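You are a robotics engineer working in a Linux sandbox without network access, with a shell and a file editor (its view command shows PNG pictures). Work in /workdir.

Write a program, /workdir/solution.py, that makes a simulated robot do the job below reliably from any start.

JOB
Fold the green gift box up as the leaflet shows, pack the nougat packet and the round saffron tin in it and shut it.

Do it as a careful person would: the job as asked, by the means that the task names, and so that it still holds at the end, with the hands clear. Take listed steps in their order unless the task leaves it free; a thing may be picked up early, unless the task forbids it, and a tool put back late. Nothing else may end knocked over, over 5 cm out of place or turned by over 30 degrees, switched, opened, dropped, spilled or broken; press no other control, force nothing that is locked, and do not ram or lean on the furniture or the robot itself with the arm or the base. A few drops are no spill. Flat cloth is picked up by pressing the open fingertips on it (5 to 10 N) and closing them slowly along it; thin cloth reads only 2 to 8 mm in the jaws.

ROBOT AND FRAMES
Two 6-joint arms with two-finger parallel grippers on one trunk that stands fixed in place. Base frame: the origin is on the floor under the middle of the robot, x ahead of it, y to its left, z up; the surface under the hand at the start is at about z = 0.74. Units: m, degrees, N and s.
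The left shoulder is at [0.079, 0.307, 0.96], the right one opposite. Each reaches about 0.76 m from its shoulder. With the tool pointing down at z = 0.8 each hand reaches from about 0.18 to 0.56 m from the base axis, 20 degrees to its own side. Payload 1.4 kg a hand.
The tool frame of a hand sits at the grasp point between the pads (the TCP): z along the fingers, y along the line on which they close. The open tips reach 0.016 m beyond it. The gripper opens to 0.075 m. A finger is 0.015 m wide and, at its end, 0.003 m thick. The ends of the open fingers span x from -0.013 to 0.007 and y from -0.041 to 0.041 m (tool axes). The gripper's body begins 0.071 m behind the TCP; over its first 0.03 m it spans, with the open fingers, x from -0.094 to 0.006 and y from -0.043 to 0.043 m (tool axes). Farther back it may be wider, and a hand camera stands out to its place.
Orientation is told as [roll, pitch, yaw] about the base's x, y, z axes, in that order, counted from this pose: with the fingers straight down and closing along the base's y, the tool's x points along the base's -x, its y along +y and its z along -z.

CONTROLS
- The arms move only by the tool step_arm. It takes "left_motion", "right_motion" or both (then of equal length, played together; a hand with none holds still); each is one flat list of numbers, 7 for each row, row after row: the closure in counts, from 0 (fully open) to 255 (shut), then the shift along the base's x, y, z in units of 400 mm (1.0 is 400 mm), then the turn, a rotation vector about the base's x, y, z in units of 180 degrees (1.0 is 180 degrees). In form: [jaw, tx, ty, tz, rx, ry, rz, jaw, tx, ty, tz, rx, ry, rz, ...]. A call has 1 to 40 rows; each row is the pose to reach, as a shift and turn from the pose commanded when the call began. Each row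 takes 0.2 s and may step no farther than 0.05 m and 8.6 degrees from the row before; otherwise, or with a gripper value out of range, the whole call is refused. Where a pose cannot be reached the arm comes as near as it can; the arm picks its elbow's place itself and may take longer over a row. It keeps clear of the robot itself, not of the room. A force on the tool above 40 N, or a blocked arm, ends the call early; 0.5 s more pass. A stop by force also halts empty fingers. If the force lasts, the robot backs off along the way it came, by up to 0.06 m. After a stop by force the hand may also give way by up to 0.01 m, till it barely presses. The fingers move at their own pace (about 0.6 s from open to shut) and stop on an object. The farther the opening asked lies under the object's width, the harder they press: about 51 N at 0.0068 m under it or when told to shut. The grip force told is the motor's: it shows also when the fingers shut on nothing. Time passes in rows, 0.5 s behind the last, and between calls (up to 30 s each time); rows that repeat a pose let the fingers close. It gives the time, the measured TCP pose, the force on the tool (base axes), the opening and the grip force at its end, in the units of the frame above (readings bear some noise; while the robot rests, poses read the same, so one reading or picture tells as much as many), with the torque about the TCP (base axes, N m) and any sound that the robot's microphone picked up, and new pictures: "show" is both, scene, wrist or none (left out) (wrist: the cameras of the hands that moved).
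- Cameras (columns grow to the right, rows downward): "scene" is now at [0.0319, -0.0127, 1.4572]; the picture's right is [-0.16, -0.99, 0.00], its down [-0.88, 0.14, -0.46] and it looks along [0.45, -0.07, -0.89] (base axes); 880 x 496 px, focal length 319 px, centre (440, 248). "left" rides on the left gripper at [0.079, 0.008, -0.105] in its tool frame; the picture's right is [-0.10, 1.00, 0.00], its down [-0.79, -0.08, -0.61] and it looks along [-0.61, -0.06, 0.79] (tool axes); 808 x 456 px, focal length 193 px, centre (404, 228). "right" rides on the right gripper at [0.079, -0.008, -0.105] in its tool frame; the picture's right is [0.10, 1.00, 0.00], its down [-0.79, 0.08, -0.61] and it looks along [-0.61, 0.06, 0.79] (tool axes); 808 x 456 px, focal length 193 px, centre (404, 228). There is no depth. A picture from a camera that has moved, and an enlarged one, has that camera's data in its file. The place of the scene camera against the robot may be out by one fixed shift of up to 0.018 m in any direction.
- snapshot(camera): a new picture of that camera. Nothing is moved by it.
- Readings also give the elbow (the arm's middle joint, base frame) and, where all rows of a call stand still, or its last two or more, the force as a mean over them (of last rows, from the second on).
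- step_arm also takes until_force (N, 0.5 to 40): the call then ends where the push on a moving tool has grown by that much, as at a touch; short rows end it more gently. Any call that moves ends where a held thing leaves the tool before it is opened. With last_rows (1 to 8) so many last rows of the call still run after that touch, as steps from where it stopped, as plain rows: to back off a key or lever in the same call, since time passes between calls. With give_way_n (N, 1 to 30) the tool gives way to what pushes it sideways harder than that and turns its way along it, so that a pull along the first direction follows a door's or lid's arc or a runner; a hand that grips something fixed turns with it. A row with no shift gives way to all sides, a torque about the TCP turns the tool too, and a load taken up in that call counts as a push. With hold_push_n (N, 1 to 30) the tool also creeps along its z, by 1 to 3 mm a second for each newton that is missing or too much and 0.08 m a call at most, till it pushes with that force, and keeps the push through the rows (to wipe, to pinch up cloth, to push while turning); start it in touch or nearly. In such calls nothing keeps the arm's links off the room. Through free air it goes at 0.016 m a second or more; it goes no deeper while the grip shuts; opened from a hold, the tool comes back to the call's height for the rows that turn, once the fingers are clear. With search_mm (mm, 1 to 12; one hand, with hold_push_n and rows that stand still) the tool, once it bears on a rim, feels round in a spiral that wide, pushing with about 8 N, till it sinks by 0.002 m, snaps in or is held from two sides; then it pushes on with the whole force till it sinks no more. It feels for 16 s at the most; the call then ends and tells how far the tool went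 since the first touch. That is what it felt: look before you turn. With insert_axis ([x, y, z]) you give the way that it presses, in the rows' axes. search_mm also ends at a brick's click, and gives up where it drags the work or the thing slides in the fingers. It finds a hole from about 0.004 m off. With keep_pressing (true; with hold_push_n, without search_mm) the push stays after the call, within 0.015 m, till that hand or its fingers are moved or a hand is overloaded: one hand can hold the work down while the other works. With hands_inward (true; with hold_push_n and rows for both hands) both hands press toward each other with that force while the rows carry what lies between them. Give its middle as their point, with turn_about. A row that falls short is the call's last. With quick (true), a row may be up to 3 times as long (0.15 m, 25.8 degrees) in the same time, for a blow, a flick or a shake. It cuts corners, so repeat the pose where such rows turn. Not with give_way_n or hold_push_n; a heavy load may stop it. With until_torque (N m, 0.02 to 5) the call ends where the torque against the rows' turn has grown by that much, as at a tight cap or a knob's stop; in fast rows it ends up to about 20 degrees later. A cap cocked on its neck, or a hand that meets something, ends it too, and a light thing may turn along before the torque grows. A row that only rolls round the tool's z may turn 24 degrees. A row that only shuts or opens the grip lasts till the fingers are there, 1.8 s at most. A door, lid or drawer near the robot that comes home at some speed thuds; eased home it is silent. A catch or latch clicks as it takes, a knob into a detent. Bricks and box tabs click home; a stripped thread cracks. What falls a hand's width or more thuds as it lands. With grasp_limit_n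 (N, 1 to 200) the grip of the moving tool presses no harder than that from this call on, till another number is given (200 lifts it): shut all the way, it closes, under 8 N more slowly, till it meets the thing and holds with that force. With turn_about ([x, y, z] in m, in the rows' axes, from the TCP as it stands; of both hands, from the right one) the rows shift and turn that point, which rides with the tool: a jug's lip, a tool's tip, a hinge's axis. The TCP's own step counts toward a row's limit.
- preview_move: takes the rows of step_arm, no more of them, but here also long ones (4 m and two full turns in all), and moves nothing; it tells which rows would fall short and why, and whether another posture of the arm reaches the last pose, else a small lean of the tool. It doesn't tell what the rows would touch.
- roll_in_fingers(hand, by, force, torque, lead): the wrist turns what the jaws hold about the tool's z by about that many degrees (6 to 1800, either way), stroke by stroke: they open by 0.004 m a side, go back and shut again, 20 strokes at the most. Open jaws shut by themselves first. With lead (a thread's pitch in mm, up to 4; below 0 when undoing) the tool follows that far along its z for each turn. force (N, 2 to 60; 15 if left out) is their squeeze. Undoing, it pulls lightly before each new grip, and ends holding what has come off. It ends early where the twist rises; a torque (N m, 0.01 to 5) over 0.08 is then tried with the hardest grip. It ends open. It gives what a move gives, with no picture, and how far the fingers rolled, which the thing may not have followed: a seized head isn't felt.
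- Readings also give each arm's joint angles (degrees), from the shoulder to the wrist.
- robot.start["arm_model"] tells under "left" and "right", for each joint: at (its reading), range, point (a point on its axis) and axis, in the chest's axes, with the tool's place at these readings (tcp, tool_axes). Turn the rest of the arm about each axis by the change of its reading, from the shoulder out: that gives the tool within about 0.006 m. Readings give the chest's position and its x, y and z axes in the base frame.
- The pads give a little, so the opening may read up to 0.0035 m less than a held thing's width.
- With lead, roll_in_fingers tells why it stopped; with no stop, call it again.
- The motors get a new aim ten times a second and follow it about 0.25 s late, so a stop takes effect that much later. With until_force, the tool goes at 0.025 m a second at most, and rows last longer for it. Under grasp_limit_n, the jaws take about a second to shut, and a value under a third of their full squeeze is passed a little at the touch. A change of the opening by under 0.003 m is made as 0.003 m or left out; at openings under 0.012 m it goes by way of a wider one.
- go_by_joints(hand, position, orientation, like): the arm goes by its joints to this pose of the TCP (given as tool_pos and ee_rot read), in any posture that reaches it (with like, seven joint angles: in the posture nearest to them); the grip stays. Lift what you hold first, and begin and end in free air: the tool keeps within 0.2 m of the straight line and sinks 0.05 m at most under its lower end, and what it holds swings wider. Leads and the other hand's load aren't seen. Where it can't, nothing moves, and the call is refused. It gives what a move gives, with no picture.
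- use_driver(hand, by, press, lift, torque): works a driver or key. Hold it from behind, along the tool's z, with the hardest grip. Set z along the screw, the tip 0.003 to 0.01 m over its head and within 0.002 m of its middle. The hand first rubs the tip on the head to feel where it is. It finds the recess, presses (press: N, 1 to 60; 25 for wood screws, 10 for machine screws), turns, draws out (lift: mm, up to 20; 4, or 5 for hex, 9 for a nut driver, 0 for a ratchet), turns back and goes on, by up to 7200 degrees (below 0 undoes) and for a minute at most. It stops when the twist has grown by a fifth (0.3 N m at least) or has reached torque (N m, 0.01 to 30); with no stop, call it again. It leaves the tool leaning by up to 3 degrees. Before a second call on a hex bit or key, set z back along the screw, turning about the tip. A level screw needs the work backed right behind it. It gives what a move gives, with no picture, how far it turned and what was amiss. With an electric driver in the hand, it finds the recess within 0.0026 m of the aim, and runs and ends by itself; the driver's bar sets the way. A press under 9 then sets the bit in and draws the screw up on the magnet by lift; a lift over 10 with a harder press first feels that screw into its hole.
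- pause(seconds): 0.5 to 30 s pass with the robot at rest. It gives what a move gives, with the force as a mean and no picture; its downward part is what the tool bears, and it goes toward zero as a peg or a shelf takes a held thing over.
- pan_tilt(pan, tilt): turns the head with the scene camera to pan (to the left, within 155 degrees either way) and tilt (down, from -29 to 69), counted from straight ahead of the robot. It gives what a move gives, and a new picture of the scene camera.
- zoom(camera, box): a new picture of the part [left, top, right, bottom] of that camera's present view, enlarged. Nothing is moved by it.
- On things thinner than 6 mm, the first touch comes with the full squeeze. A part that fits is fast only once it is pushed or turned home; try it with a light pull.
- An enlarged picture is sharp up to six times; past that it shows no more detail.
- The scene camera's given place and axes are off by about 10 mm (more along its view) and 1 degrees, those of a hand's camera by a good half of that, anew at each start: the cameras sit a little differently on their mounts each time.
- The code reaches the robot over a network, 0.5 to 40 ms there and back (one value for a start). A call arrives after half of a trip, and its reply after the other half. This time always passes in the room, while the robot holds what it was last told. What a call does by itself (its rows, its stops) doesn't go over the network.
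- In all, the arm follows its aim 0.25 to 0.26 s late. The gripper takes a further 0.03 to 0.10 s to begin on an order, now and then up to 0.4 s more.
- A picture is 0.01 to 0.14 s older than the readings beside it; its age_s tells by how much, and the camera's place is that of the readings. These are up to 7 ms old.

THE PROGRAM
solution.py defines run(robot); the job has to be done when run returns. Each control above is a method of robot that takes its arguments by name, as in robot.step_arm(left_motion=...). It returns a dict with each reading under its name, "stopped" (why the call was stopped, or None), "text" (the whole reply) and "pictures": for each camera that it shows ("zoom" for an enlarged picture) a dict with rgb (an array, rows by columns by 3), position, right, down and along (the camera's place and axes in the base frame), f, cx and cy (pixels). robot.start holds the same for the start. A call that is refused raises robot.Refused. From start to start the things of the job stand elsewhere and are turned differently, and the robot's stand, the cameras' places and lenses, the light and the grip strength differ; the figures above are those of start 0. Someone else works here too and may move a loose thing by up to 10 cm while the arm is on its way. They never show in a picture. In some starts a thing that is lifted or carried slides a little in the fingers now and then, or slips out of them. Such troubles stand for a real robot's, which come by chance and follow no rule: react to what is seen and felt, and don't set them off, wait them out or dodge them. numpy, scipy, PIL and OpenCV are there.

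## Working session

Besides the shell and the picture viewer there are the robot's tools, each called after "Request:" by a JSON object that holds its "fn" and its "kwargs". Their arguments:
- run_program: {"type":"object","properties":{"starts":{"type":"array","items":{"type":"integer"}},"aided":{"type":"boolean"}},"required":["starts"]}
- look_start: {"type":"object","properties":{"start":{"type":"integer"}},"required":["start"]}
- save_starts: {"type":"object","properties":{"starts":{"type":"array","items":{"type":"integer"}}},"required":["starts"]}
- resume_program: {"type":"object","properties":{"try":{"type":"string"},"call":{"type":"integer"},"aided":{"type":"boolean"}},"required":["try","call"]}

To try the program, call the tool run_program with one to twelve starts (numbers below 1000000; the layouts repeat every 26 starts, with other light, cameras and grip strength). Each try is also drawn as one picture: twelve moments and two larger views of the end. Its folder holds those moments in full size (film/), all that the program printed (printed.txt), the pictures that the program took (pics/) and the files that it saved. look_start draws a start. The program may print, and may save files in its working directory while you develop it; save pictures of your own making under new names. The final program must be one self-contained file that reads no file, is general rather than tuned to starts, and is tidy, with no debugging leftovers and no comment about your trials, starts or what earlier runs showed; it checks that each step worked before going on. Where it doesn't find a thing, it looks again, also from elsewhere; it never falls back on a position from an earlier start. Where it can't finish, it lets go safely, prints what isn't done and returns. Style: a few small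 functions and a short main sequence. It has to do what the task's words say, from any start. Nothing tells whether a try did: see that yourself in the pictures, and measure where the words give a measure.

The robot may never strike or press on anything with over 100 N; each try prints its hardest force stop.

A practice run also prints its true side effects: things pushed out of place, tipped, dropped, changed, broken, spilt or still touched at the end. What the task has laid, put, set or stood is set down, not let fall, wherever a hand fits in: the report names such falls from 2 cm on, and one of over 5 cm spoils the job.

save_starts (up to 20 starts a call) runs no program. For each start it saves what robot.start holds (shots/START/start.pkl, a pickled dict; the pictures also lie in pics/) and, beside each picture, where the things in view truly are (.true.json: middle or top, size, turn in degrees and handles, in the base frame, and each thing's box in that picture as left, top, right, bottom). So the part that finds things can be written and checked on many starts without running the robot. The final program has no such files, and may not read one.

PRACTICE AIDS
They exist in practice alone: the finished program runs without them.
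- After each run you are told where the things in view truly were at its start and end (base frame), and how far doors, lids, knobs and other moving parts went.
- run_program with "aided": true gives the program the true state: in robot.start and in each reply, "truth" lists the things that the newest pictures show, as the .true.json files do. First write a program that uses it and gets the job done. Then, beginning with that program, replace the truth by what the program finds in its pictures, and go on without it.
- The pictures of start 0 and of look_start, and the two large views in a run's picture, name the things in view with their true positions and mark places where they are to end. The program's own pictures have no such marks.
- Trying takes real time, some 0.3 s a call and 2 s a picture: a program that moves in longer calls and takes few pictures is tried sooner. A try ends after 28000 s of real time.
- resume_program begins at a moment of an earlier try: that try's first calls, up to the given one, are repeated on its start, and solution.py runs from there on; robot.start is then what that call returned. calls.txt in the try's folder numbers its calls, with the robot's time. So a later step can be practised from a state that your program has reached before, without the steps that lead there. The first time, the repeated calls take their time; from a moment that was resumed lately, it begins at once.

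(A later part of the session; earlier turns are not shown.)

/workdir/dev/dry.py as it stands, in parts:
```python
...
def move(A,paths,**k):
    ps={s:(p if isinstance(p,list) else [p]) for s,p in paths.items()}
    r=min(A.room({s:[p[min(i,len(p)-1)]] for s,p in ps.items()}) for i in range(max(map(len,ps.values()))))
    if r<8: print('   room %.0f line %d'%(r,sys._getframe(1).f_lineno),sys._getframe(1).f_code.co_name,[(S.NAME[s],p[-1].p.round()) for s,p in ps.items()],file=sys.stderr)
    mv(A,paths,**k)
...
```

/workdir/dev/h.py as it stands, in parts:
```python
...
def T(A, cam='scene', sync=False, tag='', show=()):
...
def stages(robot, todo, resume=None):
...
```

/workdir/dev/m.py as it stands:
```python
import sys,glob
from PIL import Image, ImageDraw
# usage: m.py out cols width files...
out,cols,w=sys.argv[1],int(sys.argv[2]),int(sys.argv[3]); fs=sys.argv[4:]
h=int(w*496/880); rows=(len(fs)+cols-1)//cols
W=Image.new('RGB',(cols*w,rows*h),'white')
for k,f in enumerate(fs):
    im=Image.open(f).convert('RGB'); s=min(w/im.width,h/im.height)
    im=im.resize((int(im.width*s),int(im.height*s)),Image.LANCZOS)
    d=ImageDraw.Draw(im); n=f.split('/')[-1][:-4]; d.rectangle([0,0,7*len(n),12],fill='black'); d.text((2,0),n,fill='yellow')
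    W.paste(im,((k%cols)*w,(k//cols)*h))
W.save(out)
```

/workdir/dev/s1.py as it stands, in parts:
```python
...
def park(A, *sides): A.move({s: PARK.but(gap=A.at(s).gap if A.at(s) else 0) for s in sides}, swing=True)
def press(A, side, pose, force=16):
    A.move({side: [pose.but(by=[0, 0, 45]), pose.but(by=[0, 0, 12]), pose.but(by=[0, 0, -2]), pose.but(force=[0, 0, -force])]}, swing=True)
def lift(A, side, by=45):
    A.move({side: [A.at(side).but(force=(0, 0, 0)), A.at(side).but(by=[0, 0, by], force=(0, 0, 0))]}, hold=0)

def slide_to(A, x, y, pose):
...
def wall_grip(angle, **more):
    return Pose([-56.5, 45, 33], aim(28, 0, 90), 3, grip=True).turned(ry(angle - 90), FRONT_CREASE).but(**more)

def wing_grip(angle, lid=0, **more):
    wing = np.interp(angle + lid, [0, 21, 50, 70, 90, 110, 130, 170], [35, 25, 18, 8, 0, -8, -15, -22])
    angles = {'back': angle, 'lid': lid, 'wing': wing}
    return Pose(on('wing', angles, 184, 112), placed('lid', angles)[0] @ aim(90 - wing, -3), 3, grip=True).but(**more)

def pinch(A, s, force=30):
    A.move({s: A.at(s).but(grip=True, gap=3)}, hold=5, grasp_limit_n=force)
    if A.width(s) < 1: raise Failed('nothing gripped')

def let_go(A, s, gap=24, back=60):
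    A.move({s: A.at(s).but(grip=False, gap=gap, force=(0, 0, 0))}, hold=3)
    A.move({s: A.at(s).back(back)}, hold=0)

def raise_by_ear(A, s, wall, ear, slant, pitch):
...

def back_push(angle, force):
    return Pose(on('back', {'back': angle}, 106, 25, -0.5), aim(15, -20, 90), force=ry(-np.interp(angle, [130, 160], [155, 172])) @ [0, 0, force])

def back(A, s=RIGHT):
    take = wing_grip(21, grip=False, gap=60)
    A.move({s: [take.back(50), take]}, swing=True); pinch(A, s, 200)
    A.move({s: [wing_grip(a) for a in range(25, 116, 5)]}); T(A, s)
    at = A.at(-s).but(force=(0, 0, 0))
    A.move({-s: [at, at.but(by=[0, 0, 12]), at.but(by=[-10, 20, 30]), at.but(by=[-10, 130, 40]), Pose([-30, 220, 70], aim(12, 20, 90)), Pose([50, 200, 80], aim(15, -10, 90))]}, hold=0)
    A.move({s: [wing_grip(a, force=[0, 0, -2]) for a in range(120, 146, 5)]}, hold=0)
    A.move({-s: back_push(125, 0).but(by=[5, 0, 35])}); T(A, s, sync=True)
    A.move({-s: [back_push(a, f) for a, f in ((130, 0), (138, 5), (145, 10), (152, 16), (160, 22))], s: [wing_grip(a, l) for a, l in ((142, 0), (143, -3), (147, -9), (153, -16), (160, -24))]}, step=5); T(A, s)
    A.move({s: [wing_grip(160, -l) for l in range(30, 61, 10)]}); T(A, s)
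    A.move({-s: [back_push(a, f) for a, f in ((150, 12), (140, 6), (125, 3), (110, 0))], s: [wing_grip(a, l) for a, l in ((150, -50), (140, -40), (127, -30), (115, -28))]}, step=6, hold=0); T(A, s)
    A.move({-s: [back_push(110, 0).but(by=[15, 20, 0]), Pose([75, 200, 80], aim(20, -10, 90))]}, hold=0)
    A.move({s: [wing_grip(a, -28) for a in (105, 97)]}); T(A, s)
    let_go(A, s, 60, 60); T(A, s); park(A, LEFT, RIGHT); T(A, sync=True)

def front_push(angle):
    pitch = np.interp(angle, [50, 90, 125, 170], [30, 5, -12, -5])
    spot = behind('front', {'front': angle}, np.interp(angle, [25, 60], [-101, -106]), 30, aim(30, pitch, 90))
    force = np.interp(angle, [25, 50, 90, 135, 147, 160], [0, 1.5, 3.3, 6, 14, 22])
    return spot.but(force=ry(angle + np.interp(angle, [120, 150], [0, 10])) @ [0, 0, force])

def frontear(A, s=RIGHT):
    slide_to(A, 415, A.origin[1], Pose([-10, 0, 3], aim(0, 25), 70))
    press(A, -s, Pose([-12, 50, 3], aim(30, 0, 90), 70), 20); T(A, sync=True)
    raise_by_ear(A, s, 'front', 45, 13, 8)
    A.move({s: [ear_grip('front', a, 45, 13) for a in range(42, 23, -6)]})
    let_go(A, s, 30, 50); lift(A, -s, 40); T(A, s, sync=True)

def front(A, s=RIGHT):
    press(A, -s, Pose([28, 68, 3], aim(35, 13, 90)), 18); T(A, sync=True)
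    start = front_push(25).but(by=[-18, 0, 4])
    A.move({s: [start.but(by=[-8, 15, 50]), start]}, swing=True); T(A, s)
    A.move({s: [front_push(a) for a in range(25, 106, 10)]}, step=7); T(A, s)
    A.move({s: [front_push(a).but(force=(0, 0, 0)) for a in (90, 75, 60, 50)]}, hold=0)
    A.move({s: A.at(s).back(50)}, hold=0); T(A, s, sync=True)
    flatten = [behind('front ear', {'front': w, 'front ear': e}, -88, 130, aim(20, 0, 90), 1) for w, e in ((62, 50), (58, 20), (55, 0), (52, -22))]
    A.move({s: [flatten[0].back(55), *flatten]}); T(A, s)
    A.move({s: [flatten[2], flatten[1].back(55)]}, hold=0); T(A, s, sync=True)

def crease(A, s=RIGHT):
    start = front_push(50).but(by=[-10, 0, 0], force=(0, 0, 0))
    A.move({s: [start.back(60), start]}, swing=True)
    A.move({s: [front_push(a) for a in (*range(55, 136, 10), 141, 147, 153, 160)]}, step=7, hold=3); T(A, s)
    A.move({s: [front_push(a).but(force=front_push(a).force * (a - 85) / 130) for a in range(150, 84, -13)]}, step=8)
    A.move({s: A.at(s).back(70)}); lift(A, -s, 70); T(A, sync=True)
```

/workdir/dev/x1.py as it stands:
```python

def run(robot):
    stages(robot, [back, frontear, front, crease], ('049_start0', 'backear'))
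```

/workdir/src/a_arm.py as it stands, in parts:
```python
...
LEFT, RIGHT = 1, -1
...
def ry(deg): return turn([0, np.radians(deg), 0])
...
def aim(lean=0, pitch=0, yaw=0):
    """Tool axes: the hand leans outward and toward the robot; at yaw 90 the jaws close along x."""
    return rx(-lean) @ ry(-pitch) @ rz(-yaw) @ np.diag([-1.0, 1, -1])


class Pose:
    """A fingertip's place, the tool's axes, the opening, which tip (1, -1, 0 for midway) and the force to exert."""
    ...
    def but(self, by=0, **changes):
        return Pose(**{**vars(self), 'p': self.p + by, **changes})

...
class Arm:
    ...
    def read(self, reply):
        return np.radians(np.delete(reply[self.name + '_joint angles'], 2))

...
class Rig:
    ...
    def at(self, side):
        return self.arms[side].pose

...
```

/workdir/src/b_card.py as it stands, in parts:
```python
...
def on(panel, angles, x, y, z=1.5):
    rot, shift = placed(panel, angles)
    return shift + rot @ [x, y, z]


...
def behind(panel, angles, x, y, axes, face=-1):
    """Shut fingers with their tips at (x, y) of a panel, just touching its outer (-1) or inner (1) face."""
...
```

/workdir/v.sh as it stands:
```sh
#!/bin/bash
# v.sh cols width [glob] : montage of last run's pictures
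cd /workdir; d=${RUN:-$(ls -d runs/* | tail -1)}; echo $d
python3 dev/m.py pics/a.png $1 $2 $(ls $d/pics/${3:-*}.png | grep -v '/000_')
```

```bash
cd /workdir; head -8 runs/057_start0/printed.txt; ./v.sh 3 530 '0[45]*'
```

```text
T44  BW=99 L=18 RBE=21 RLW=-9 box [0. 0. 2.] 0.0 tilt 0 | l[-10.   6.  -3.] w0 r[ 9. -1.  6.] w2
T48  BW=133 L=13 RLW=-16 box [-15.   2.   1.] 3.0 tilt 0 | l[-2.  0. -1.] w0 r[-5. -1.  6.] w2
T50  BW=145 L=-6 LBE=-15 RBE=-15 RLW=-14 box [-2.  3.  1.] 2.0 tilt 0 | l[1. 2. 6.] w0 r[ 3. -2. 10.] w2
T52  BW=150 L=-45 LBE=-30 RBE=-31 RLW=-4 box [-2.  3.  1.] 2.0 tilt 0 | l[-1.  2.  3.] w0 r[ 3. -3. 10.] w2
T54  BW=108 L=-19 LBE=-13 RBE=-6 box [-10.   2.   2.] 0.0 tilt 0 | l[ 4.  0. -1.] w0 r[-2. -2.  5.] w2
T57  BW=88 L=-18 LBE=-13 RBE=-6 RLW=7 box [-9.  1.  3.] 0.0 tilt 1 | l[-3.  2. -2.] w0 r[ 2. -2.  3.] w2
T60  L=-18 LBE=-13 RBE=-6 box [-10.   1.   1.] 0.0 tilt 0 | l[-3.  2. -1.] w0 r[ 0. -1. -3.] w60
T62  LBE=-13 RBE=-6 box [-10.   1.   1.] 0.0 tilt 0 | l[ 0.  0. -2.] w0 r[ 0. -1. -2.] w60
runs/057_start0
```

View /workdir/pics/a.png

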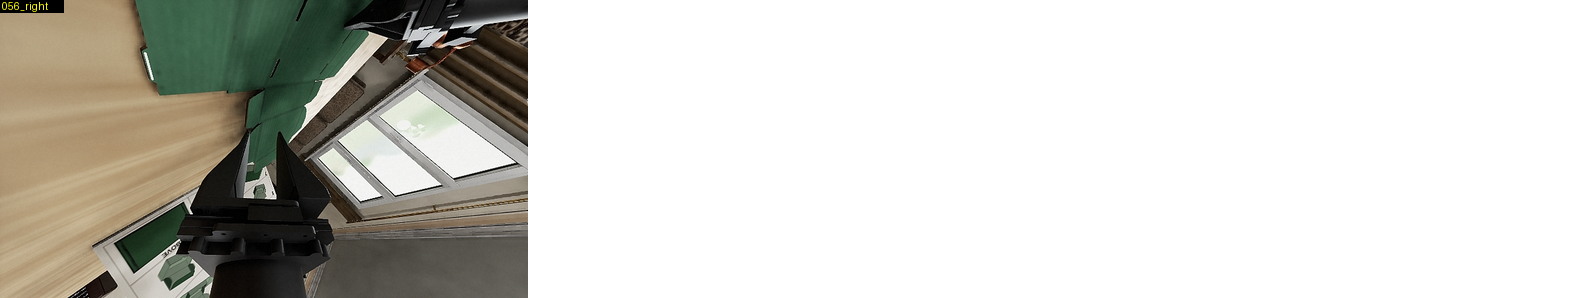

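```bash
cd /workdir; ls runs/057_start0/pics/*.png | xargs -n1 basename | tr '\n' ' '; python3 dev/m.py pics/a.png 3 530 $(ls runs/057_start0/pics/*.png | sed -n '2,7p;21,23p')
```

```text
056_right.png 061_right.png 067_right.png 069_right.png 072_right.png 074_right.png 078_right.png 081_right.png 084_zoom.png 089_zoom.png 094_zoom.png 099_zoom.png 103_zoom.png 107_right.png 110_right.png 119_right.png 121_right.png 125_right.png 127_right.png 133_right.png 135_zoom.png 138_right.png 140_right.png 143_right.png 146_right.png 148_right.png 
```

View /workdir/pics/a.png

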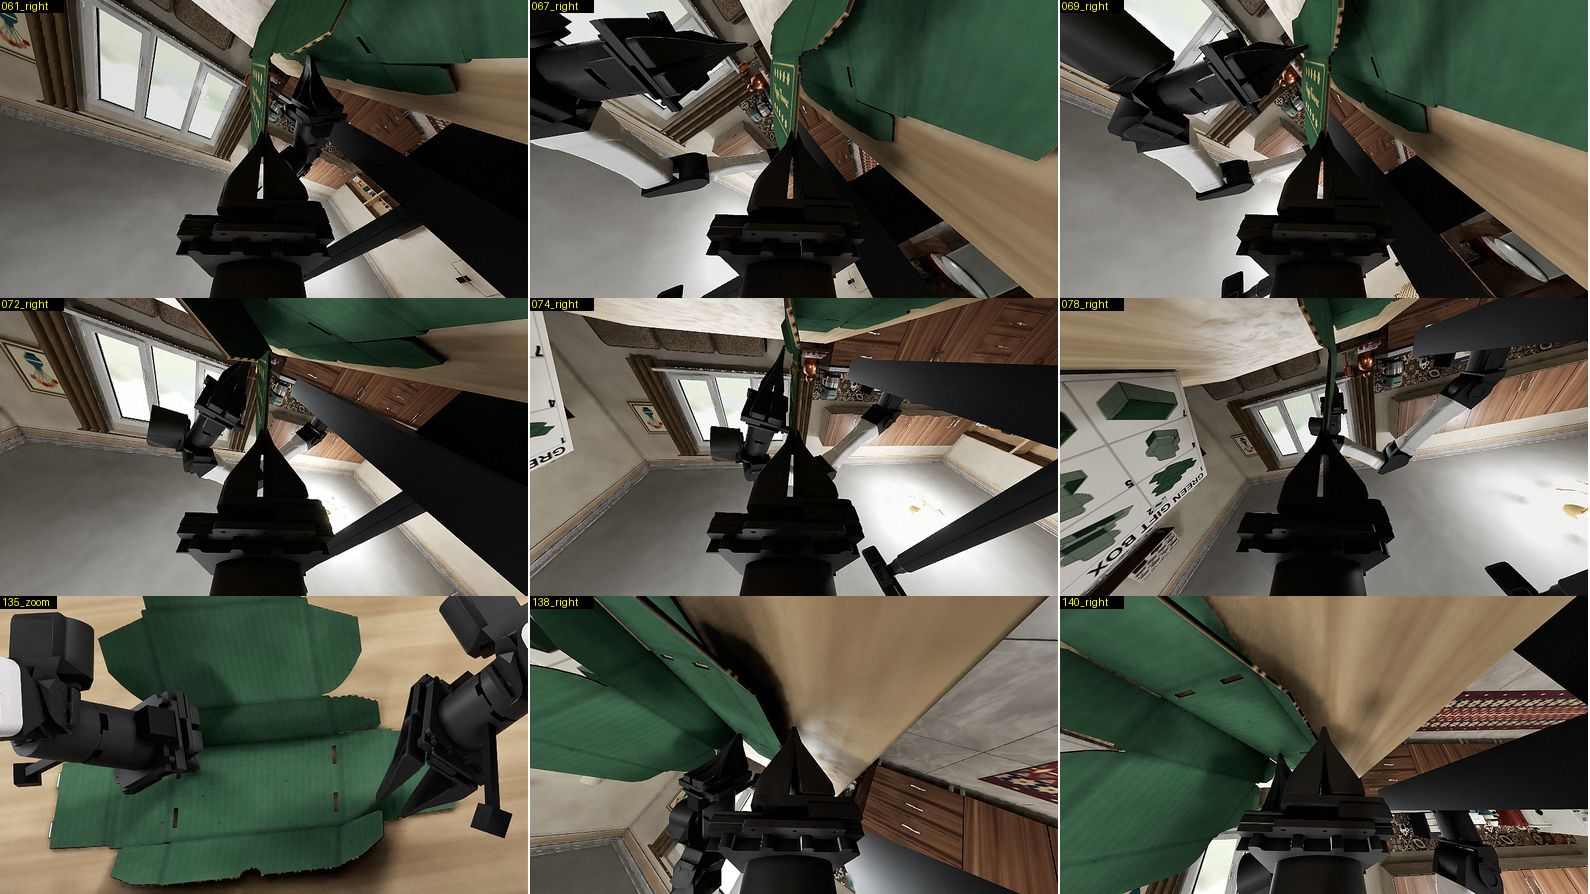

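```bash
cd /workdir; python3 - <<'E'
s=open('dev/s1.py').read()
i=s.index('def frontear')
s=s[:i]+'''def frontear(A, s=RIGHT):
    slide_to(A, 415, A.origin[1], Pose([-10, 0, 3], aim(0, 25), 70))
    press(A, -s, Pose([-12, 50, 3], aim(30, 0, 90), 70), 20); T(A, sync=True)
    raise_by_ear(A, s, 'front', 45, 13, 8)

def front(A, s=RIGHT):
    lift(A, -s, 70)
    take = Pose(wall_grip(48).p, wall_grip(55).axes, 40)
    A.move({-s: [take.back(60), take]}, swing=True); T(A, -s)
    pinch(A, -s, 200)
    let_go(A, s, 40, 70)
    A.move({-s: [wall_grip(a, force=[0, 0, -2]) for a in (60, 70, 80, 90, 100, 112)]}); T(A, s)
    A.move({-s: [wall_grip(a) for a in (100, 85, 70, 55)]})
    let_go(A, -s, 40, 60); park(A, LEFT, RIGHT); T(A, sync=True)

def crease(A, s=RIGHT):
    press(A, -s, Pose([28, 68, 3], aim(35, 13, 90)), 18); T(A, sync=True)
    flatten = [behind('front ear', {'front': w, 'front ear': e}, -88, 130, aim(20, 0, 90), 1) for w, e in ((58, 50), (54, 20), (51, 0), (48, -22))]
    A.move({s: [flatten[0].back(55), *flatten]}, swing=True); T(A, s)
    A.move({s: [flatten[2], flatten[1].back(55)]}, hold=0); T(A, s, sync=True)
    start = front_push(50).but(by=[-10, 0, 0], force=(0, 0, 0))
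    A.move({s: [start.back(60), start]}, swing=True)
    A.move({s: [front_push(a) for a in (*range(55, 136, 10), 141, 147, 153, 160)]}, step=7, hold=3); T(A, s)
    A.move({s: [front_push(a).but(force=front_push(a).force * (a - 85) / 130) for a in range(150, 84, -13)]}, step=8)
    A.move({s: A.at(s).back(70)}); lift(A, -s, 70); T(A, sync=True)
'''
s=s.replace('''    A.move({-s: [back_push(a, f) for a, f in ((150, 12)''','''
def back2(A, s=RIGHT):
    A.move({-s: [back_push(a, f) for a, f in ((150, 12)''')
open('dev/s1.py','w').write(s)
open('dev/x1.py','w').write('''
def probe(A, s=RIGHT):
    A.move({s: [wing_grip(152, -l) for l in (45, 35, 22)]}); T(A, s)
    let_go(A, s, 60, 60); T(A, s)
    A.move({s: Pose([30, 230, 130], aim(60, 0, 0), 60)}, swing=True); T(A, s)
    A.move({-s: [back_push(a, f) for a, f in ((150, 12), (140, 6), (125, 3), (110, 0), (90, 0), (70, 0))]}, step=6); T(A, s); T(A)
    for F in (22, 30):
        A.move({-s: [back_push(a, f) for a, f in ((90, 0), (110, 2), (125, 4), (138, 6), (145, 10), (152, 16), (160, F))]}, step=6, hold=3); T(A, s)
        A.move({-s: [back_push(a, f) for a, f in ((150, 12), (140, 6), (125, 3), (110, 0), (90, 0), (70, 0))]}, step=6); T(A, s); T(A, sync=True)

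def run(robot):
    stages(robot, [back, probe], ('049_start0', 'backear'))
''')
E
./b.sh src/a_arm.py src/b_card.py dev/h.py dev/s1.py dev/s2.py dev/x1.py; python3 dev/dry.py; tail -5 runs/049_start0/printed.txt | cut -c1-200; grep -n "backear" -B6 runs/049_start0/printed.txt
```

```text
T54  L=11 RLW=-15 box [-11.  10.   1.] 4.0 tilt 0 right lid wing@[-34. -95.  78.] | l[-0. -1. -3.] w0 r[ 2. -1.  7.] w2
T56  L=12 RBE=-5 RLW=-16 box [-8. 20.  1.] 6.0 tilt 0 right lid wing@[-31. -86.  72.] | l[ 0. -0. -2.] w0 r[11. -9. 22.] w2
T58  BW=84 L=6 RBE=4 RLW=2 box [-9.  7.  2.] 3.0 tilt 1 right lid wing@[ 57. -95. 116.] | l[ 0. -0. -2.] w0 r[ 2. -0. -2.] w2
T61  L=6 RBE=4 RLW=2 box [-10.   7.   1.] 3.0 tilt 0 | l[ 0. -0. -2.] w0 r[ 0. -1. -1.] w50
== back ends at call 61
3-T21  RBE=6 box [0. 3. 1.] 3.0 tilt 0 | l[-9.  6. -3.] w0 r[ 4. -4.  2.] w40
4-T29 up RBE=32 box [0. 1. 1.] 1.0 tilt 0 | l[-9.  6. -2.] w0 r[  4. -12.   3.] w70
5-T31  RBE=25 box [0. 1. 1.] 1.0 tilt 0 | l[-9.  6. -2.] w0 r[ 5. -4. -0.] w42
6-T34  RBE=42 box [0. 0. 2.] 0.0 tilt 0 | l[-9.  6. -2.] w0 r[-0. -0. -2.] w2
7-T36  BW=47 RBE=42 box [-1.  0.  1.] 0.0 tilt 0 | l[-10.   6.  -3.] w0 r[-1.  1.  1.] w2
8-T40  BW=18 RBE=21 box [-1.  0.  1.] 0.0 tilt 0 | l[-10.   7.  -3.] w0 r[ 0. -1. -1.] w30
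9:== backear ends at call 40[345, 50, 740.0]
ok
```

Request:
{"fn": "resume_program", "kwargs": {"try": "049_start0", "call": 40, "aided": true}}

```text
start 0: the program ran to its end; ended at 116 s after 15 calls; force stops 0; side effects: gift box back is still touched; gift box right dust is still touched; picture: runs/058_start0/film.png
truly, at the start (base frame, m): green gift box middle [0.345, 0.05, 0.741], turned -90.0 degrees; nougat packet middle [0.385, -0.315, 0.756], turned -75.0 degrees; green gift box inside top [0.349, 0.05, 0.743], turned -90.0 degrees; round saffron tin middle [0.296, -0.338, 0.756], turned -75.0 degrees; sweets board middle [0.339, -0.327, 0.744], turned -75.0 degrees; green gift box left inner wall middle [0.345, 0.238, 0.741], turned to 0.0 degrees (shut 90.0, open 0.0); green gift box left wall top middle [0.345, 0.206, 0.741], turned to 0.0 degrees (shut 90.0, open 0.0); green gift box right inner wall middle [0.345, -0.138, 0.741], turned to 0.0 degrees (shut 90.0, open 0.0); green gift box left outer wall middle [0.345, 0.173, 0.741], turned to -0.0 degrees (shut 90.0, open 0.0); green gift box right wall top middle [0.345, -0.106, 0.741], turned to 0.0 degrees (shut 90.0, open 0.0); green gift box left front ear middle [0.26, 0.165, 0.741], turned to -0.0 degrees (shut 90.0, open 0.0); green gift box right outer wall middle [0.345, -0.073, 0.741], turned to -0.0 degrees (shut 90.0, open 0.0); green gift box left back ear middle [0.43, 0.165, 0.741], turned to 0.0 degrees (shut 90.0, open 0.0); green gift box right back ear middle [0.43, -0.065, 0.741], turned to 0.0 degrees (shut 90.0, open 0.0); green gift box right front ear middle [0.26, -0.065, 0.741], turned to -0.0 degrees (shut 90.0, open 0.0); green gift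 box right lid wing middle [0.516, -0.054, 0.741], turned to 0.0 degrees (shut 90.0, open 0.0)
truly, at the end (base frame, m): green gift box middle [0.367, 0.14, 0.741], turned -84.0 degrees; nougat packet middle [0.385, -0.315, 0.756], turned -75.0 degrees; green gift box inside top [0.371, 0.141, 0.743], turned -84.0 degrees; round saffron tin middle [0.296, -0.338, 0.756], turned -75.0 degrees; green gift box back wall middle [0.395, 0.143, 0.751], turned to 161.7 degrees (shut 90.0, open 0.0); green gift box right lid wing middle [0.337, 0.032, 0.796], turned to -4.7 degrees (shut 90.0, open 0.0); green gift box lid middle [0.324, 0.135, 0.794], turned to -20.1 degrees (shut 90.0, open 0.0); green gift box left back ear middle [0.393, 0.24, 0.773], turned to -74.6 degrees (shut 90.0, open 0.0); green gift box right outer wall middle [0.381, 0.018, 0.742], turned to 0.0 degrees (shut 90.0, open 0.0); green gift box right back ear middle [0.415, 0.048, 0.773], turned to -74.6 degrees (shut 90.0, open 0.0); green gift box right front ear middle [0.296, 0.016, 0.742], turned to 0.0 degrees (shut 90.0, open 0.0); green gift box right wall top middle [0.384, -0.015, 0.742], turned to 1.1 degrees (shut 90.0, open 0.0); green gift box left lid wing middle [0.312, 0.238, 0.795], turned to 0.0 degrees (shut 90.0, open 0.0); green gift box left outer wall middle [0.353, 0.262, 0.742], turned to 0.0 degrees (shut 90.0, open 0.0); green gift box front wall middle [0.282, 0.13, 0.742], turned to 0.1 degrees (shut 90.0, open 0.0); green gift box right inner wall middle [0.388, -0.047, 0.743], turned to 0.8 degrees (shut 90.0, open 0.0)
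truly, parts that move: green gift box left inner wall turns from 90 (shut) to 0 (open) degrees: 0 at the start, 0 to 0 on the way, 0 at the end; green gift box left wall top turns from 90 (shut) to 0 (open) degrees: 0 at the start, 0 to 0.5 on the way, 0.5 at the end; green gift box right inner wall turns from 90 (shut) to 0 (open) degrees: 0 at the start, 0 to 0.8 on the way, 0.8 at the end; green gift box left outer wall turns from 90 (shut) to 0 (open) degrees: -0 at the start, -0 to 0.5 on the way, 0 at the end; green gift box right wall top turns from 90 (shut) to 0 (open) degrees: 0 at the start, 0 to 1.1 on the way, 1.1 at the end; green gift box left front ear turns from 90 (shut) to 0 (open) degrees: -0 at the start, -0 to 0.2 on the way, 0.2 at the end; green gift box right outer wall turns from 90 (shut) to 0 (open) degrees: -0 at the start, -1.3 to -0 on the way, 0 at the end; green gift box left back ear turns from 90 (shut) to 0 (open) degrees: 0 at the start, -74.6 to 0 on the way, -74.6 at the end
T44  BW=98 L=19 RBE=21 RLW=-9 box [0. 0. 2.] 0.0 tilt 0 | l[-10.   6.  -3.] w0 r[10. -1.  7.] w2
T48  BW=132 L=14 RLW=-15 box [-14.   2.   1.] 4.0 tilt 0 | l[-2.  0. -2.] w0 r[-5. -2.  7.] w2
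T50  BW=145 L=-6 LBE=-15 RBE=-16 RLW=-14 box [-1.  4.  1.] 2.0 tilt 0 | l[1. 0. 6.] w0 r[ 4. -3. 11.] w2
T52  BW=150 L=-45 LBE=-31 RBE=-32 RLW=-4 box [-1.  4.  1.] 2.0 tilt 0 | l[-2.  0.  3.] w0 r[ 2. -4. 10.] w2
== back ends at call 52
T54  BW=154 L=-23 LBE=-46 RBE=-46 RLW=-15 box [-2.  4.  1.] 2.0 tilt 0 | l[-3. -0.  1.] w0 r[-4. -3.  0.] w2
FAILED the right hand cannot reach [-24. 169.  99.] [('probe', 545), ('let_go', 419), ('move', 202), ('plan', 182)]
```

```bash
cd /workdir; head -8 runs/058_start0/printed.txt
```

```text
T44  BW=98 L=19 RBE=21 RLW=-9 box [0. 0. 2.] 0.0 tilt 0 | l[-10.   6.  -3.] w0 r[10. -1.  7.] w2
T48  BW=132 L=14 RLW=-15 box [-14.   2.   1.] 4.0 tilt 0 | l[-2.  0. -2.] w0 r[-5. -2.  7.] w2
T50  BW=145 L=-6 LBE=-15 RBE=-16 RLW=-14 box [-1.  4.  1.] 2.0 tilt 0 | l[1. 0. 6.] w0 r[ 4. -3. 11.] w2
T52  BW=150 L=-45 LBE=-31 RBE=-32 RLW=-4 box [-1.  4.  1.] 2.0 tilt 0 | l[-2.  0.  3.] w0 r[ 2. -4. 10.] w2
== back ends at call 52
T54  BW=154 L=-23 LBE=-46 RBE=-46 RLW=-15 box [-2.  4.  1.] 2.0 tilt 0 | l[-3. -0.  1.] w0 r[-4. -3.  0.] w2
FAILED the right hand cannot reach [-24. 169.  99.] [('probe', 545), ('let_go', 419), ('move', 202), ('plan', 182)]
```

```bash
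cd /workdir; cat > dev/x1.py <<'E'

def probe(A, s=RIGHT):
    A.move({s: [wing_grip(155, -l) for l in (45, 35, 22)]}); T(A, s)
    let_go(A, s, 60, 25); T(A, s)
    A.move({s: Pose([10, 190, 110], aim(65, 0, 0), 60)}, swing=True); T(A, s)
    A.move({-s: [back_push(a, f) for a, f in ((150, 12), (140, 6), (125, 3), (110, 0), (95, 0), (80, 0))]}, step=6); T(A, s); T(A)
    A.move({-s: A.at(-s).but(by=[15, 0, 0])}); T(A, s); T(A)

def run(robot):
    stages(robot, [probe], ('058_start0', 'back'))
E
./b.sh src/a_arm.py src/b_card.py dev/h.py dev/s1.py dev/s2.py dev/x1.py; python3 dev/dry.py
```

```text
[345, 50, 740.0]
ok
```

Request:
{"fn": "resume_program", "kwargs": {"try": "058_start0", "call": 52, "aided": true}}

```text
start 0: the program ran to its end; ended at 129 s after 13 calls; force stops 0; side effects: gift box lid is still touched; picture: runs/059_start0/film.png
truly, at the start (base frame, m): green gift box middle [0.345, 0.05, 0.741], turned -90.0 degrees; nougat packet middle [0.385, -0.315, 0.756], turned -75.0 degrees; green gift box inside top [0.349, 0.05, 0.743], turned -90.0 degrees; round saffron tin middle [0.296, -0.338, 0.756], turned -75.0 degrees; sweets board middle [0.339, -0.327, 0.744], turned -75.0 degrees; green gift box left inner wall middle [0.345, 0.238, 0.741], turned to 0.0 degrees (shut 90.0, open 0.0); green gift box left wall top middle [0.345, 0.206, 0.741], turned to 0.0 degrees (shut 90.0, open 0.0); green gift box right inner wall middle [0.345, -0.138, 0.741], turned to 0.0 degrees (shut 90.0, open 0.0); green gift box left outer wall middle [0.345, 0.173, 0.741], turned to -0.0 degrees (shut 90.0, open 0.0); green gift box right wall top middle [0.345, -0.106, 0.741], turned to 0.0 degrees (shut 90.0, open 0.0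); green gift box left front ear middle [0.26, 0.165, 0.741], turned to -0.0 degrees (shut 90.0, open 0.0); green gift box right outer wall middle [0.345, -0.073, 0.741], turned to -0.0 degrees (shut 90.0, open 0.0); green gift box left back ear middle [0.43, 0.165, 0.741], turned to 0.0 degrees (shut 90.0, open 0.0); green gift box right back ear middle [0.43, -0.065, 0.741], turned to 0.0 degrees (shut 90.0, open 0.0); green gift box right front ear middle [0.26, -0.065, 0.741], turned to -0.0 degrees (shut 90.0, open 0.0); green gift box right lid wing middle [0.516, -0.054, 0.741], turned to 0.0 degrees (shut 90.0, open 0.0)
truly, at the end (base frame, m): green gift box middle [0.366, 0.14, 0.742], turned -84.0 degrees; nougat packet middle [0.385, -0.315, 0.756], turned -75.0 degrees; green gift box inside top [0.37, 0.14, 0.743], turned -84.0 degrees; round saffron tin middle [0.296, -0.338, 0.756], turned -75.0 degrees; green gift box back wall middle [0.418, 0.146, 0.771], turned to 97.0 degrees (shut 90.0, open 0.0); green gift box lid middle [0.425, 0.146, 0.854], turned to -17.4 degrees (shut 90.0, open 0.0); green gift box left back ear middle [0.424, 0.255, 0.772], turned to -44.4 degrees (shut 90.0, open 0.0); green gift box left lid wing middle [0.413, 0.249, 0.855], turned to 0.0 degrees (shut 90.0, open 0.0); green gift box right lid wing middle [0.437, 0.043, 0.855], turned to -2.0 degrees (shut 90.0, open 0.0); green gift box right inner wall middle [0.387, -0.047, 0.743], turned to 0.8 degrees (shut 90.0, open 0.0); green gift box right wall top middle [0.383, -0.015, 0.742], turned to 1.1 degrees (shut 90.0, open 0.0); green gift box tuck flap middle [0.439, 0.148, 0.934], turned to 0.0 degrees (shut 90.0, open 0.0); green gift box right back ear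 middle [0.448, 0.04, 0.772], turned to -44.4 degrees (shut 90.0, open 0.0); green gift box right outer wall middle [0.379, 0.017, 0.742], turned to 0.0 degrees (shut 90.0, open 0.0); green gift box left outer wall middle [0.352, 0.262, 0.742], turned to 0.0 degrees (shut 90.0, open 0.0); green gift box left wall top middle [0.349, 0.295, 0.742], turned to 0.5 degrees (shut 90.0, open 0.0)
truly, parts that move: green gift box left inner wall turns from 90 (shut) to 0 (open) degrees: 0 at the start, 0 to 0 on the way, 0 at the end; green gift box left wall top turns from 90 (shut) to 0 (open) degrees: 0 at the start, 0 to 0.5 on the way, 0.5 at the end; green gift box right inner wall turns from 90 (shut) to 0 (open) degrees: 0 at the start, 0 to 0.8 on the way, 0.8 at the end; green gift box left outer wall turns from 90 (shut) to 0 (open) degrees: -0 at the start, -0 to 0.5 on the way, 0 at the end; green gift box right wall top turns from 90 (shut) to 0 (open) degrees: 0 at the start, 0 to 1.1 on the way, 1.1 at the end; green gift box left front ear turns from 90 (shut) to 0 (open) degrees: -0 at the start, -0 to 1.3 on the way, 1.3 at the end; green gift box right outer wall turns from 90 (shut) to 0 (open) degrees: -0 at the start, -1.3 to -0 on the way, 0 at the end; green gift box left back ear turns from 90 (shut) to 0 (open) degrees: 0 at the start, -78.5 to 0 on the way, -44.4 at the end
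T54  BW=154 L=-20 LBE=-47 RBE=-47 RLW=-15 box [-2.  4.  1.] 2.0 tilt 0 | l[-4. -0.  0.] w0 r[-2. -3.  2.] w2
T57  BW=162 L=-18 LBE=-77 RBE=-77 RLW=-2 box [-2.  4.  1.] 1.0 tilt 0 | l[-5. -1. -5.] w0 r[ 4. -2. -0.] w60
T59  BW=162 L=-18 LBE=-78 RBE=-78 RLW=-2 box [-2.  4.  1.] 1.0 tilt 0 | l[-5. -1. -5.] w0 r[-1. -2. -1.] w60
T61  BW=102 L=-18 LBE=-44 RBE=-44 RLW=-2 box [-3.  4.  1.] 1.0 tilt 0 | l[-1.  0. -1.] w0 r[ 0. -2.  0.] w60
T62  BW=102 L=-18 LBE=-44 RBE=-44 RLW=-2 box [-3.  4.  1.] 1.0 tilt 0 | l[-1.  0. -1.] w0 r[ 0. -2.  0.] w60
T64  BW=97 L=-17 LBE=-44 RBE=-44 RLW=-2 box [-3.  4.  1.] 1.0 tilt 0 | l[-2.  1. -2.] w0 r[ 0. -1. -1.] w60
T65  BW=97 L=-17 LBE=-44 RBE=-44 RLW=-2 box [-3.  4.  1.] 1.0 tilt 0 | l[-2.  1. -2.] w0 r[ 0. -1. -1.] w60
== probe ends at call 65
```

```bash
cd /workdir; python3 - <<'E'
s=open('dev/s1.py').read()
i=s.index('def back_push'); j=s.index('def front_push')
s=s[:i]+'''def back_push(angle, force):
    return Pose(on('back', {'back': angle}, 106, 25, -0.5), aim(15, -20, 90), force=ry(-np.interp(angle, [130, 160], [155, 172])) @ [0, 0, force])

def back(A, s=RIGHT):
    take = wing_grip(21, grip=False, gap=60)
    A.move({s: [take.back(50), take]}, swing=True); pinch(A, s, 200)
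    A.move({s: [wing_grip(a, (a - 20) / 5, force=ry(-a) @ [0, 0, a / 60]) for a in range(25, 101, 5)]}); T(A, s)
    at = A.at(-s).but(force=(0, 0, 0))
    A.move({-s: [at, at.but(by=[0, 0, 12]), at.but(by=[-10, 20, 30]), at.but(by=[-10, 130, 40]), Pose([-30, 220, 70], aim(12, 20, 90)), Pose([50, 200, 80], aim(15, -10, 90))]}, hold=0)
    A.move({s: [wing_grip(a, 14, force=[0, 0, -3.5]) for a in range(107, 133, 5)]}, hold=0)
    A.move({-s: back_push(125, 0).but(by=[0, 0, 35])}); T(A, s)
    A.move({-s: [back_push(a, f) for a, f in ((130, 0), (138, 5), (145, 10), (150, 16), (152, 20), (154, 20), (156, 20))],
            s: [wing_grip(a, l, force=[0, 0, f]) for a, l, f in ((132, 14, -3), (138, 8, -2), (144, 0, 0), (148, -15, 0), (150, -35, 0), (150, -58, 0), (153, -25, 0))]}, step=6); T(A, s)
    let_go(A, s, 60, 25)
    A.move({s: Pose([10, 190, 110], aim(65, 0, 0), 60)}, swing=True, hold=0)
    A.move({-s: back_push(160, 22)}, hold=2); T(A, s)
    A.move({-s: [back_push(a, f) for a, f in ((150, 12), (140, 6), (125, 3), (110, 0), (95, 0))]}, step=7, hold=0)
    A.move({-s: [Pose([72, 35, 75], aim(15, -20, 90)), Pose([75, 200, 90], aim(15, -15, 90))]}, hold=0); T(A, s)
    park(A, LEFT, RIGHT); T(A, sync=True)

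'''+s[j:]
open('dev/s1.py','w').write(s)
open('dev/x1.py','w').write('''
def run(robot):
    stages(robot, [back, frontear, front, crease], ('049_start0', 'backear'))
''')
E
./b.sh src/a_arm.py src/b_card.py dev/h.py dev/s1.py dev/s2.py dev/x1.py; python3 dev/dry.py
```

```text
[345, 50, 740.0]
ok
```

Request:
{"fn": "resume_program", "kwargs": {"try": "049_start0", "call": 40, "aided": true}}

```text
start 0: the program ran to its end; ended at 272 s after 82 calls; force stops 0; side effects: none; picture: runs/060_start0/film.png
truly, at the start (base frame, m): green gift box middle [0.345, 0.05, 0.741], turned -90.0 degrees; nougat packet middle [0.385, -0.315, 0.756], turned -75.0 degrees; green gift box inside top [0.349, 0.05, 0.743], turned -90.0 degrees; round saffron tin middle [0.296, -0.338, 0.756], turned -75.0 degrees; sweets board middle [0.339, -0.327, 0.744], turned -75.0 degrees; green gift box left inner wall middle [0.345, 0.238, 0.741], turned to 0.0 degrees (shut 90.0, open 0.0); green gift box left wall top middle [0.345, 0.206, 0.741], turned to 0.0 degrees (shut 90.0, open 0.0); green gift box right inner wall middle [0.345, -0.138, 0.741], turned to 0.0 degrees (shut 90.0, open 0.0); green gift box left outer wall middle [0.345, 0.173, 0.741], turned to -0.0 degrees (shut 90.0, open 0.0); green gift box right wall top middle [0.345, -0.106, 0.741], turned to 0.0 degrees (shut 90.0, open 0.0); green gift box left front ear middle [0.26, 0.165, 0.741], turned to -0.0 degrees (shut 90.0, open 0.0); green gift box right outer wall middle [0.345, -0.073, 0.741], turned to -0.0 degrees (shut 90.0, open 0.0); green gift box left back ear middle [0.43, 0.165, 0.741], turned to 0.0 degrees (shut 90.0, open 0.0); green gift box right back ear middle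 [0.43, -0.065, 0.741], turned to 0.0 degrees (shut 90.0, open 0.0); green gift box right front ear middle [0.26, -0.065, 0.741], turned to -0.0 degrees (shut 90.0, open 0.0); green gift box right lid wing middle [0.516, -0.054, 0.741], turned to 0.0 degrees (shut 90.0, open 0.0)
truly, at the end (base frame, m): green gift box middle [0.416, 0.135, 0.741], turned -86.0 degrees; green gift box inside top [0.42, 0.135, 0.743], turned -86.0 degrees; round saffron tin middle [0.296, -0.338, 0.756], turned -75.0 degrees; green gift box left lid wing middle [0.488, 0.244, 0.852], turned to 0.0 degrees (shut 90.0, open 0.0); green gift box left back ear middle [0.477, 0.252, 0.769], turned to -28.6 degrees (shut 90.0, open 0.0); green gift box lid middle [0.496, 0.141, 0.852], turned to -17.7 degrees (shut 90.0, open 0.0); green gift box left outer wall middle [0.406, 0.257, 0.741], turned to 0.0 degrees (shut 90.0, open 0.0); green gift box back wall middle [0.474, 0.139, 0.771], turned to 86.2 degrees (shut 90.0, open 0.0); green gift box right front ear middle [0.35, 0.019, 0.768], turned to -36.7 degrees (shut 90.0, open 0.0); green gift box front wall middle [0.357, 0.13, 0.771], turned to 85.1 degrees (shut 90.0, open 0.0); green gift box left front ear middle [0.334, 0.239, 0.768], turned to -36.7 degrees (shut 90.0, open 0.0); green gift box left wall top middle [0.404, 0.29, 0.742], turned to 0.5 degrees (shut 90.0, open 0.0); green gift box left inner wall middle [0.401, 0.322, 0.742], turned to 0.0 degrees (shut 90.0, open 0.0); green gift box tuck flap middle [0.525, 0.143, 0.927], turned to -0.0 degrees (shut 90.0, open 0.0); green gift box right outer wall middle [0.425, 0.012, 0.741], turned to -0.0 degrees (shut 90.0, open 0.0); green gift box right wall top middle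 [0.428, -0.021, 0.742], turned to 1.1 degrees (shut 90.0, open 0.0)
truly, parts that move: green gift box left inner wall turns from 90 (shut) to 0 (open) degrees: 0 at the start, 0 to 0 on the way, 0 at the end; green gift box left wall top turns from 90 (shut) to 0 (open) degrees: 0 at the start, 0 to 0.5 on the way, 0.5 at the end; green gift box right inner wall turns from 90 (shut) to 0 (open) degrees: 0 at the start, 0 to 1.4 on the way, 1.3 at the end; green gift box left outer wall turns from 90 (shut) to 0 (open) degrees: -0 at the start, -0 to 1.4 on the way, 0 at the end; green gift box right wall top turns from 90 (shut) to 0 (open) degrees: 0 at the start, 0 to 2.7 on the way, 1.1 at the end; green gift box left front ear turns from 90 (shut) to 0 (open) degrees: -0 at the start, -64.3 to 1.3 on the way, -36.7 at the end; green gift box right outer wall turns from 90 (shut) to 0 (open) degrees: -0 at the start, -5.6 to 0.3 on the way, -0 at the end; green gift box left back ear turns from 90 (shut) to 0 (open) degrees: 0 at the start, -74 to 0 on the way, -28.6 at the end
T48  BW=132 L=13 RLW=-17 box [-9. -3.  1.] 2.0 tilt 0 | l[-2. -0. -1.] w0 r[-9.  3. -2.] w2
T50  BW=148 L=-20 LBE=-27 RBE=-28 RLW=-13 box [-7.  0.  1.] 2.0 tilt 0 | l[-2.  1.  0.] w0 r[-4. -0.  5.] w2
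T55  BW=161 L=-19 LBE=-74 RBE=-74 RLW=-4 box [-7.  0.  1.] 2.0 tilt 0 | l[-6.  1. -6.] w0 r[ 0. -1. -2.] w60
T58  L=-17 LBE=-37 RBE=-37 RLW=-4 box [-10.  -1.   1.] 2.0 tilt 0 | l[-4.  1. -2.] w0 r[ 1. -1. -2.] w60
T60  LBE=-37 RBE=-37 RLW=-4 box [-10.  -1.   1.] 2.0 tilt 0 | l[-0. -1.  0.] w0 r[-1.  2. -1.] w60
== back ends at call 60
T64  BW=83 L=-18 LBE=-37 RBE=-37 RLW=-4 box [-19.   2.   1.] 1.0 tilt 0 | l[ 2. -1. -1.] w70 r[-1.  2.  0.] w60
T68  BW=83 L=-18 LBE=-37 RBE=-37 RLW=-4 box [-10.   1.   1.] 0.0 tilt 0 | l[ 1. -0. -0.] w70 r[-0.  2.  1.] w60
T72  BW=83 L=-18 LBE=-37 RBE=-37 RLW=-4 box [-2.  0.  1.] -1.0 tilt 0 | l[ 3. -1.  0.] w70 r[0. 2. 2.] w60
T75  BW=83 L=-18 LBE=-37 RBE=-37 box [0. 0. 1.] 0.0 tilt 0 | l[-6.  1. -1.] w70 r[0. 1. 3.] w60
T79 up BW=83 LBE=-37 RFE=19 box [0. 0. 1.] 0.0 tilt 0 | l[-6.  1. -1.] w70 r[-0. -5. -1.] w71
T81  BW=83 LBE=-37 RFE=7 box [0. 1. 1.] 0.0 tilt 0 | l[-6.  2. -1.] w70 r[-3. -0.  1.] w40
T89 up BW=83 LBE=-37 RFE=32 box [0. 0. 1.] 0.0 tilt 0 | l[-7.  2. -2.] w70 r[  4. -10.   3.] w70
T91  BW=83 LBE=-37 RFE=22 box [0. 0. 1.] 0.0 tilt 0 | l[-7.  2. -2.] w70 r[-3.  0. -2.] w39
T94  BW=83 LBE=-37 RFE=46 box [0. 0. 2.] 0.0 tilt 0 | l[-7.  2. -2.] w70 r[ 1. -1.  0.] w2
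T96  BW=83 FW=46 LBE=-37 RBE=-37 RFE=46 box [0. 0. 1.] 0.0 tilt 0 | l[-6.  2. -2.] w70 r[-1.  2. -4.] w2
== frontear ends at call 96
T99  BW=83 FW=44 RBE=-36 RFE=44 RLW=-4 box [-1.  4.  4.] 1.0 tilt 3 | l[-1.  1. -2.] w40 r[ 0. -0. -0.] w2
T104  BW=87 FW=106 LBE=-29 RBE=-32 RFE=24 RLW=-4 ROW=-6 RWT=3 box [20. -5.  5.] -1.0 tilt 2 | l[13. -4. -4.] w2 r[0. 0. 0.] w40
T109  LBE=-29 RBE=-32 RFE=24 RLW=-4 box [-7.  4.  1.] 0.0 tilt 0 | l[-2. -1. -0.] w40 r[1. 1. 0.] w40
== front ends at call 109
T111  BW=86 FW=53 L=-18 LBE=-29 RBE=-32 RLW=-4 box [ 1. -1.  1.] 0.0 tilt 0 | l[-7.  1. -2.] w0 r[1. 1. 0.] w40
T113  BW=86 FW=37 LBE=-29 RFE=-4 box [-1.  0.  1.] 0.0 tilt 0 | l[-7.  1. -2.] w0 r[4. 2. 1.] w0
T115  BW=86 FW=40 LBE=-29 RFE=5 box [-1.  0.  1.] 0.0 tilt 0 | l[-7.  1. -2.] w0 r[ 1. -2. -1.] w0
T118  BW=86 FW=158 L=-18 LBE=-29 LFE=-64 RBE=-32 RFE=-64 box [10. -2.  1.] 5.0 tilt 0 | l[-5.  2. -2.] w0 r[ 5.  4. -7.] w0
T122  BW=86 FW=85 L=-18 LBE=-29 LFE=-37 RFE=-37 box [10. -2.  1.] 5.0 tilt 0 | l[ 1. -2. -0.] w0 r[-0. -1. -0.] w0
== crease ends at call 122
```

```bash
cd /workdir; head -8 runs/060_start0/printed.txt
```

```text
T44  BW=97 L=19 RBE=21 RLW=-10 box [0. 0. 2.] 0.0 tilt 0 | l[-10.   6.  -3.] w0 r[ 1. -1.  2.] w2
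T48  BW=132 L=13 RLW=-17 box [-9. -3.  1.] 2.0 tilt 0 | l[-2. -0. -1.] w0 r[-9.  3. -2.] w2
T50  BW=148 L=-20 LBE=-27 RBE=-28 RLW=-13 box [-7.  0.  1.] 2.0 tilt 0 | l[-2.  1.  0.] w0 r[-4. -0.  5.] w2
T55  BW=161 L=-19 LBE=-74 RBE=-74 RLW=-4 box [-7.  0.  1.] 2.0 tilt 0 | l[-6.  1. -6.] w0 r[ 0. -1. -2.] w60
T58  L=-17 LBE=-37 RBE=-37 RLW=-4 box [-10.  -1.   1.] 2.0 tilt 0 | l[-4.  1. -2.] w0 r[ 1. -1. -2.] w60
T60  LBE=-37 RBE=-37 RLW=-4 box [-10.  -1.   1.] 2.0 tilt 0 | l[-0. -1.  0.] w0 r[-1.  2. -1.] w60
== back ends at call 60
T64  BW=83 L=-18 LBE=-37 RBE=-37 RLW=-4 box [-19.   2.   1.] 1.0 tilt 0 | l[ 2. -1. -1.] w70 r[-1.  2.  0.] w60
```

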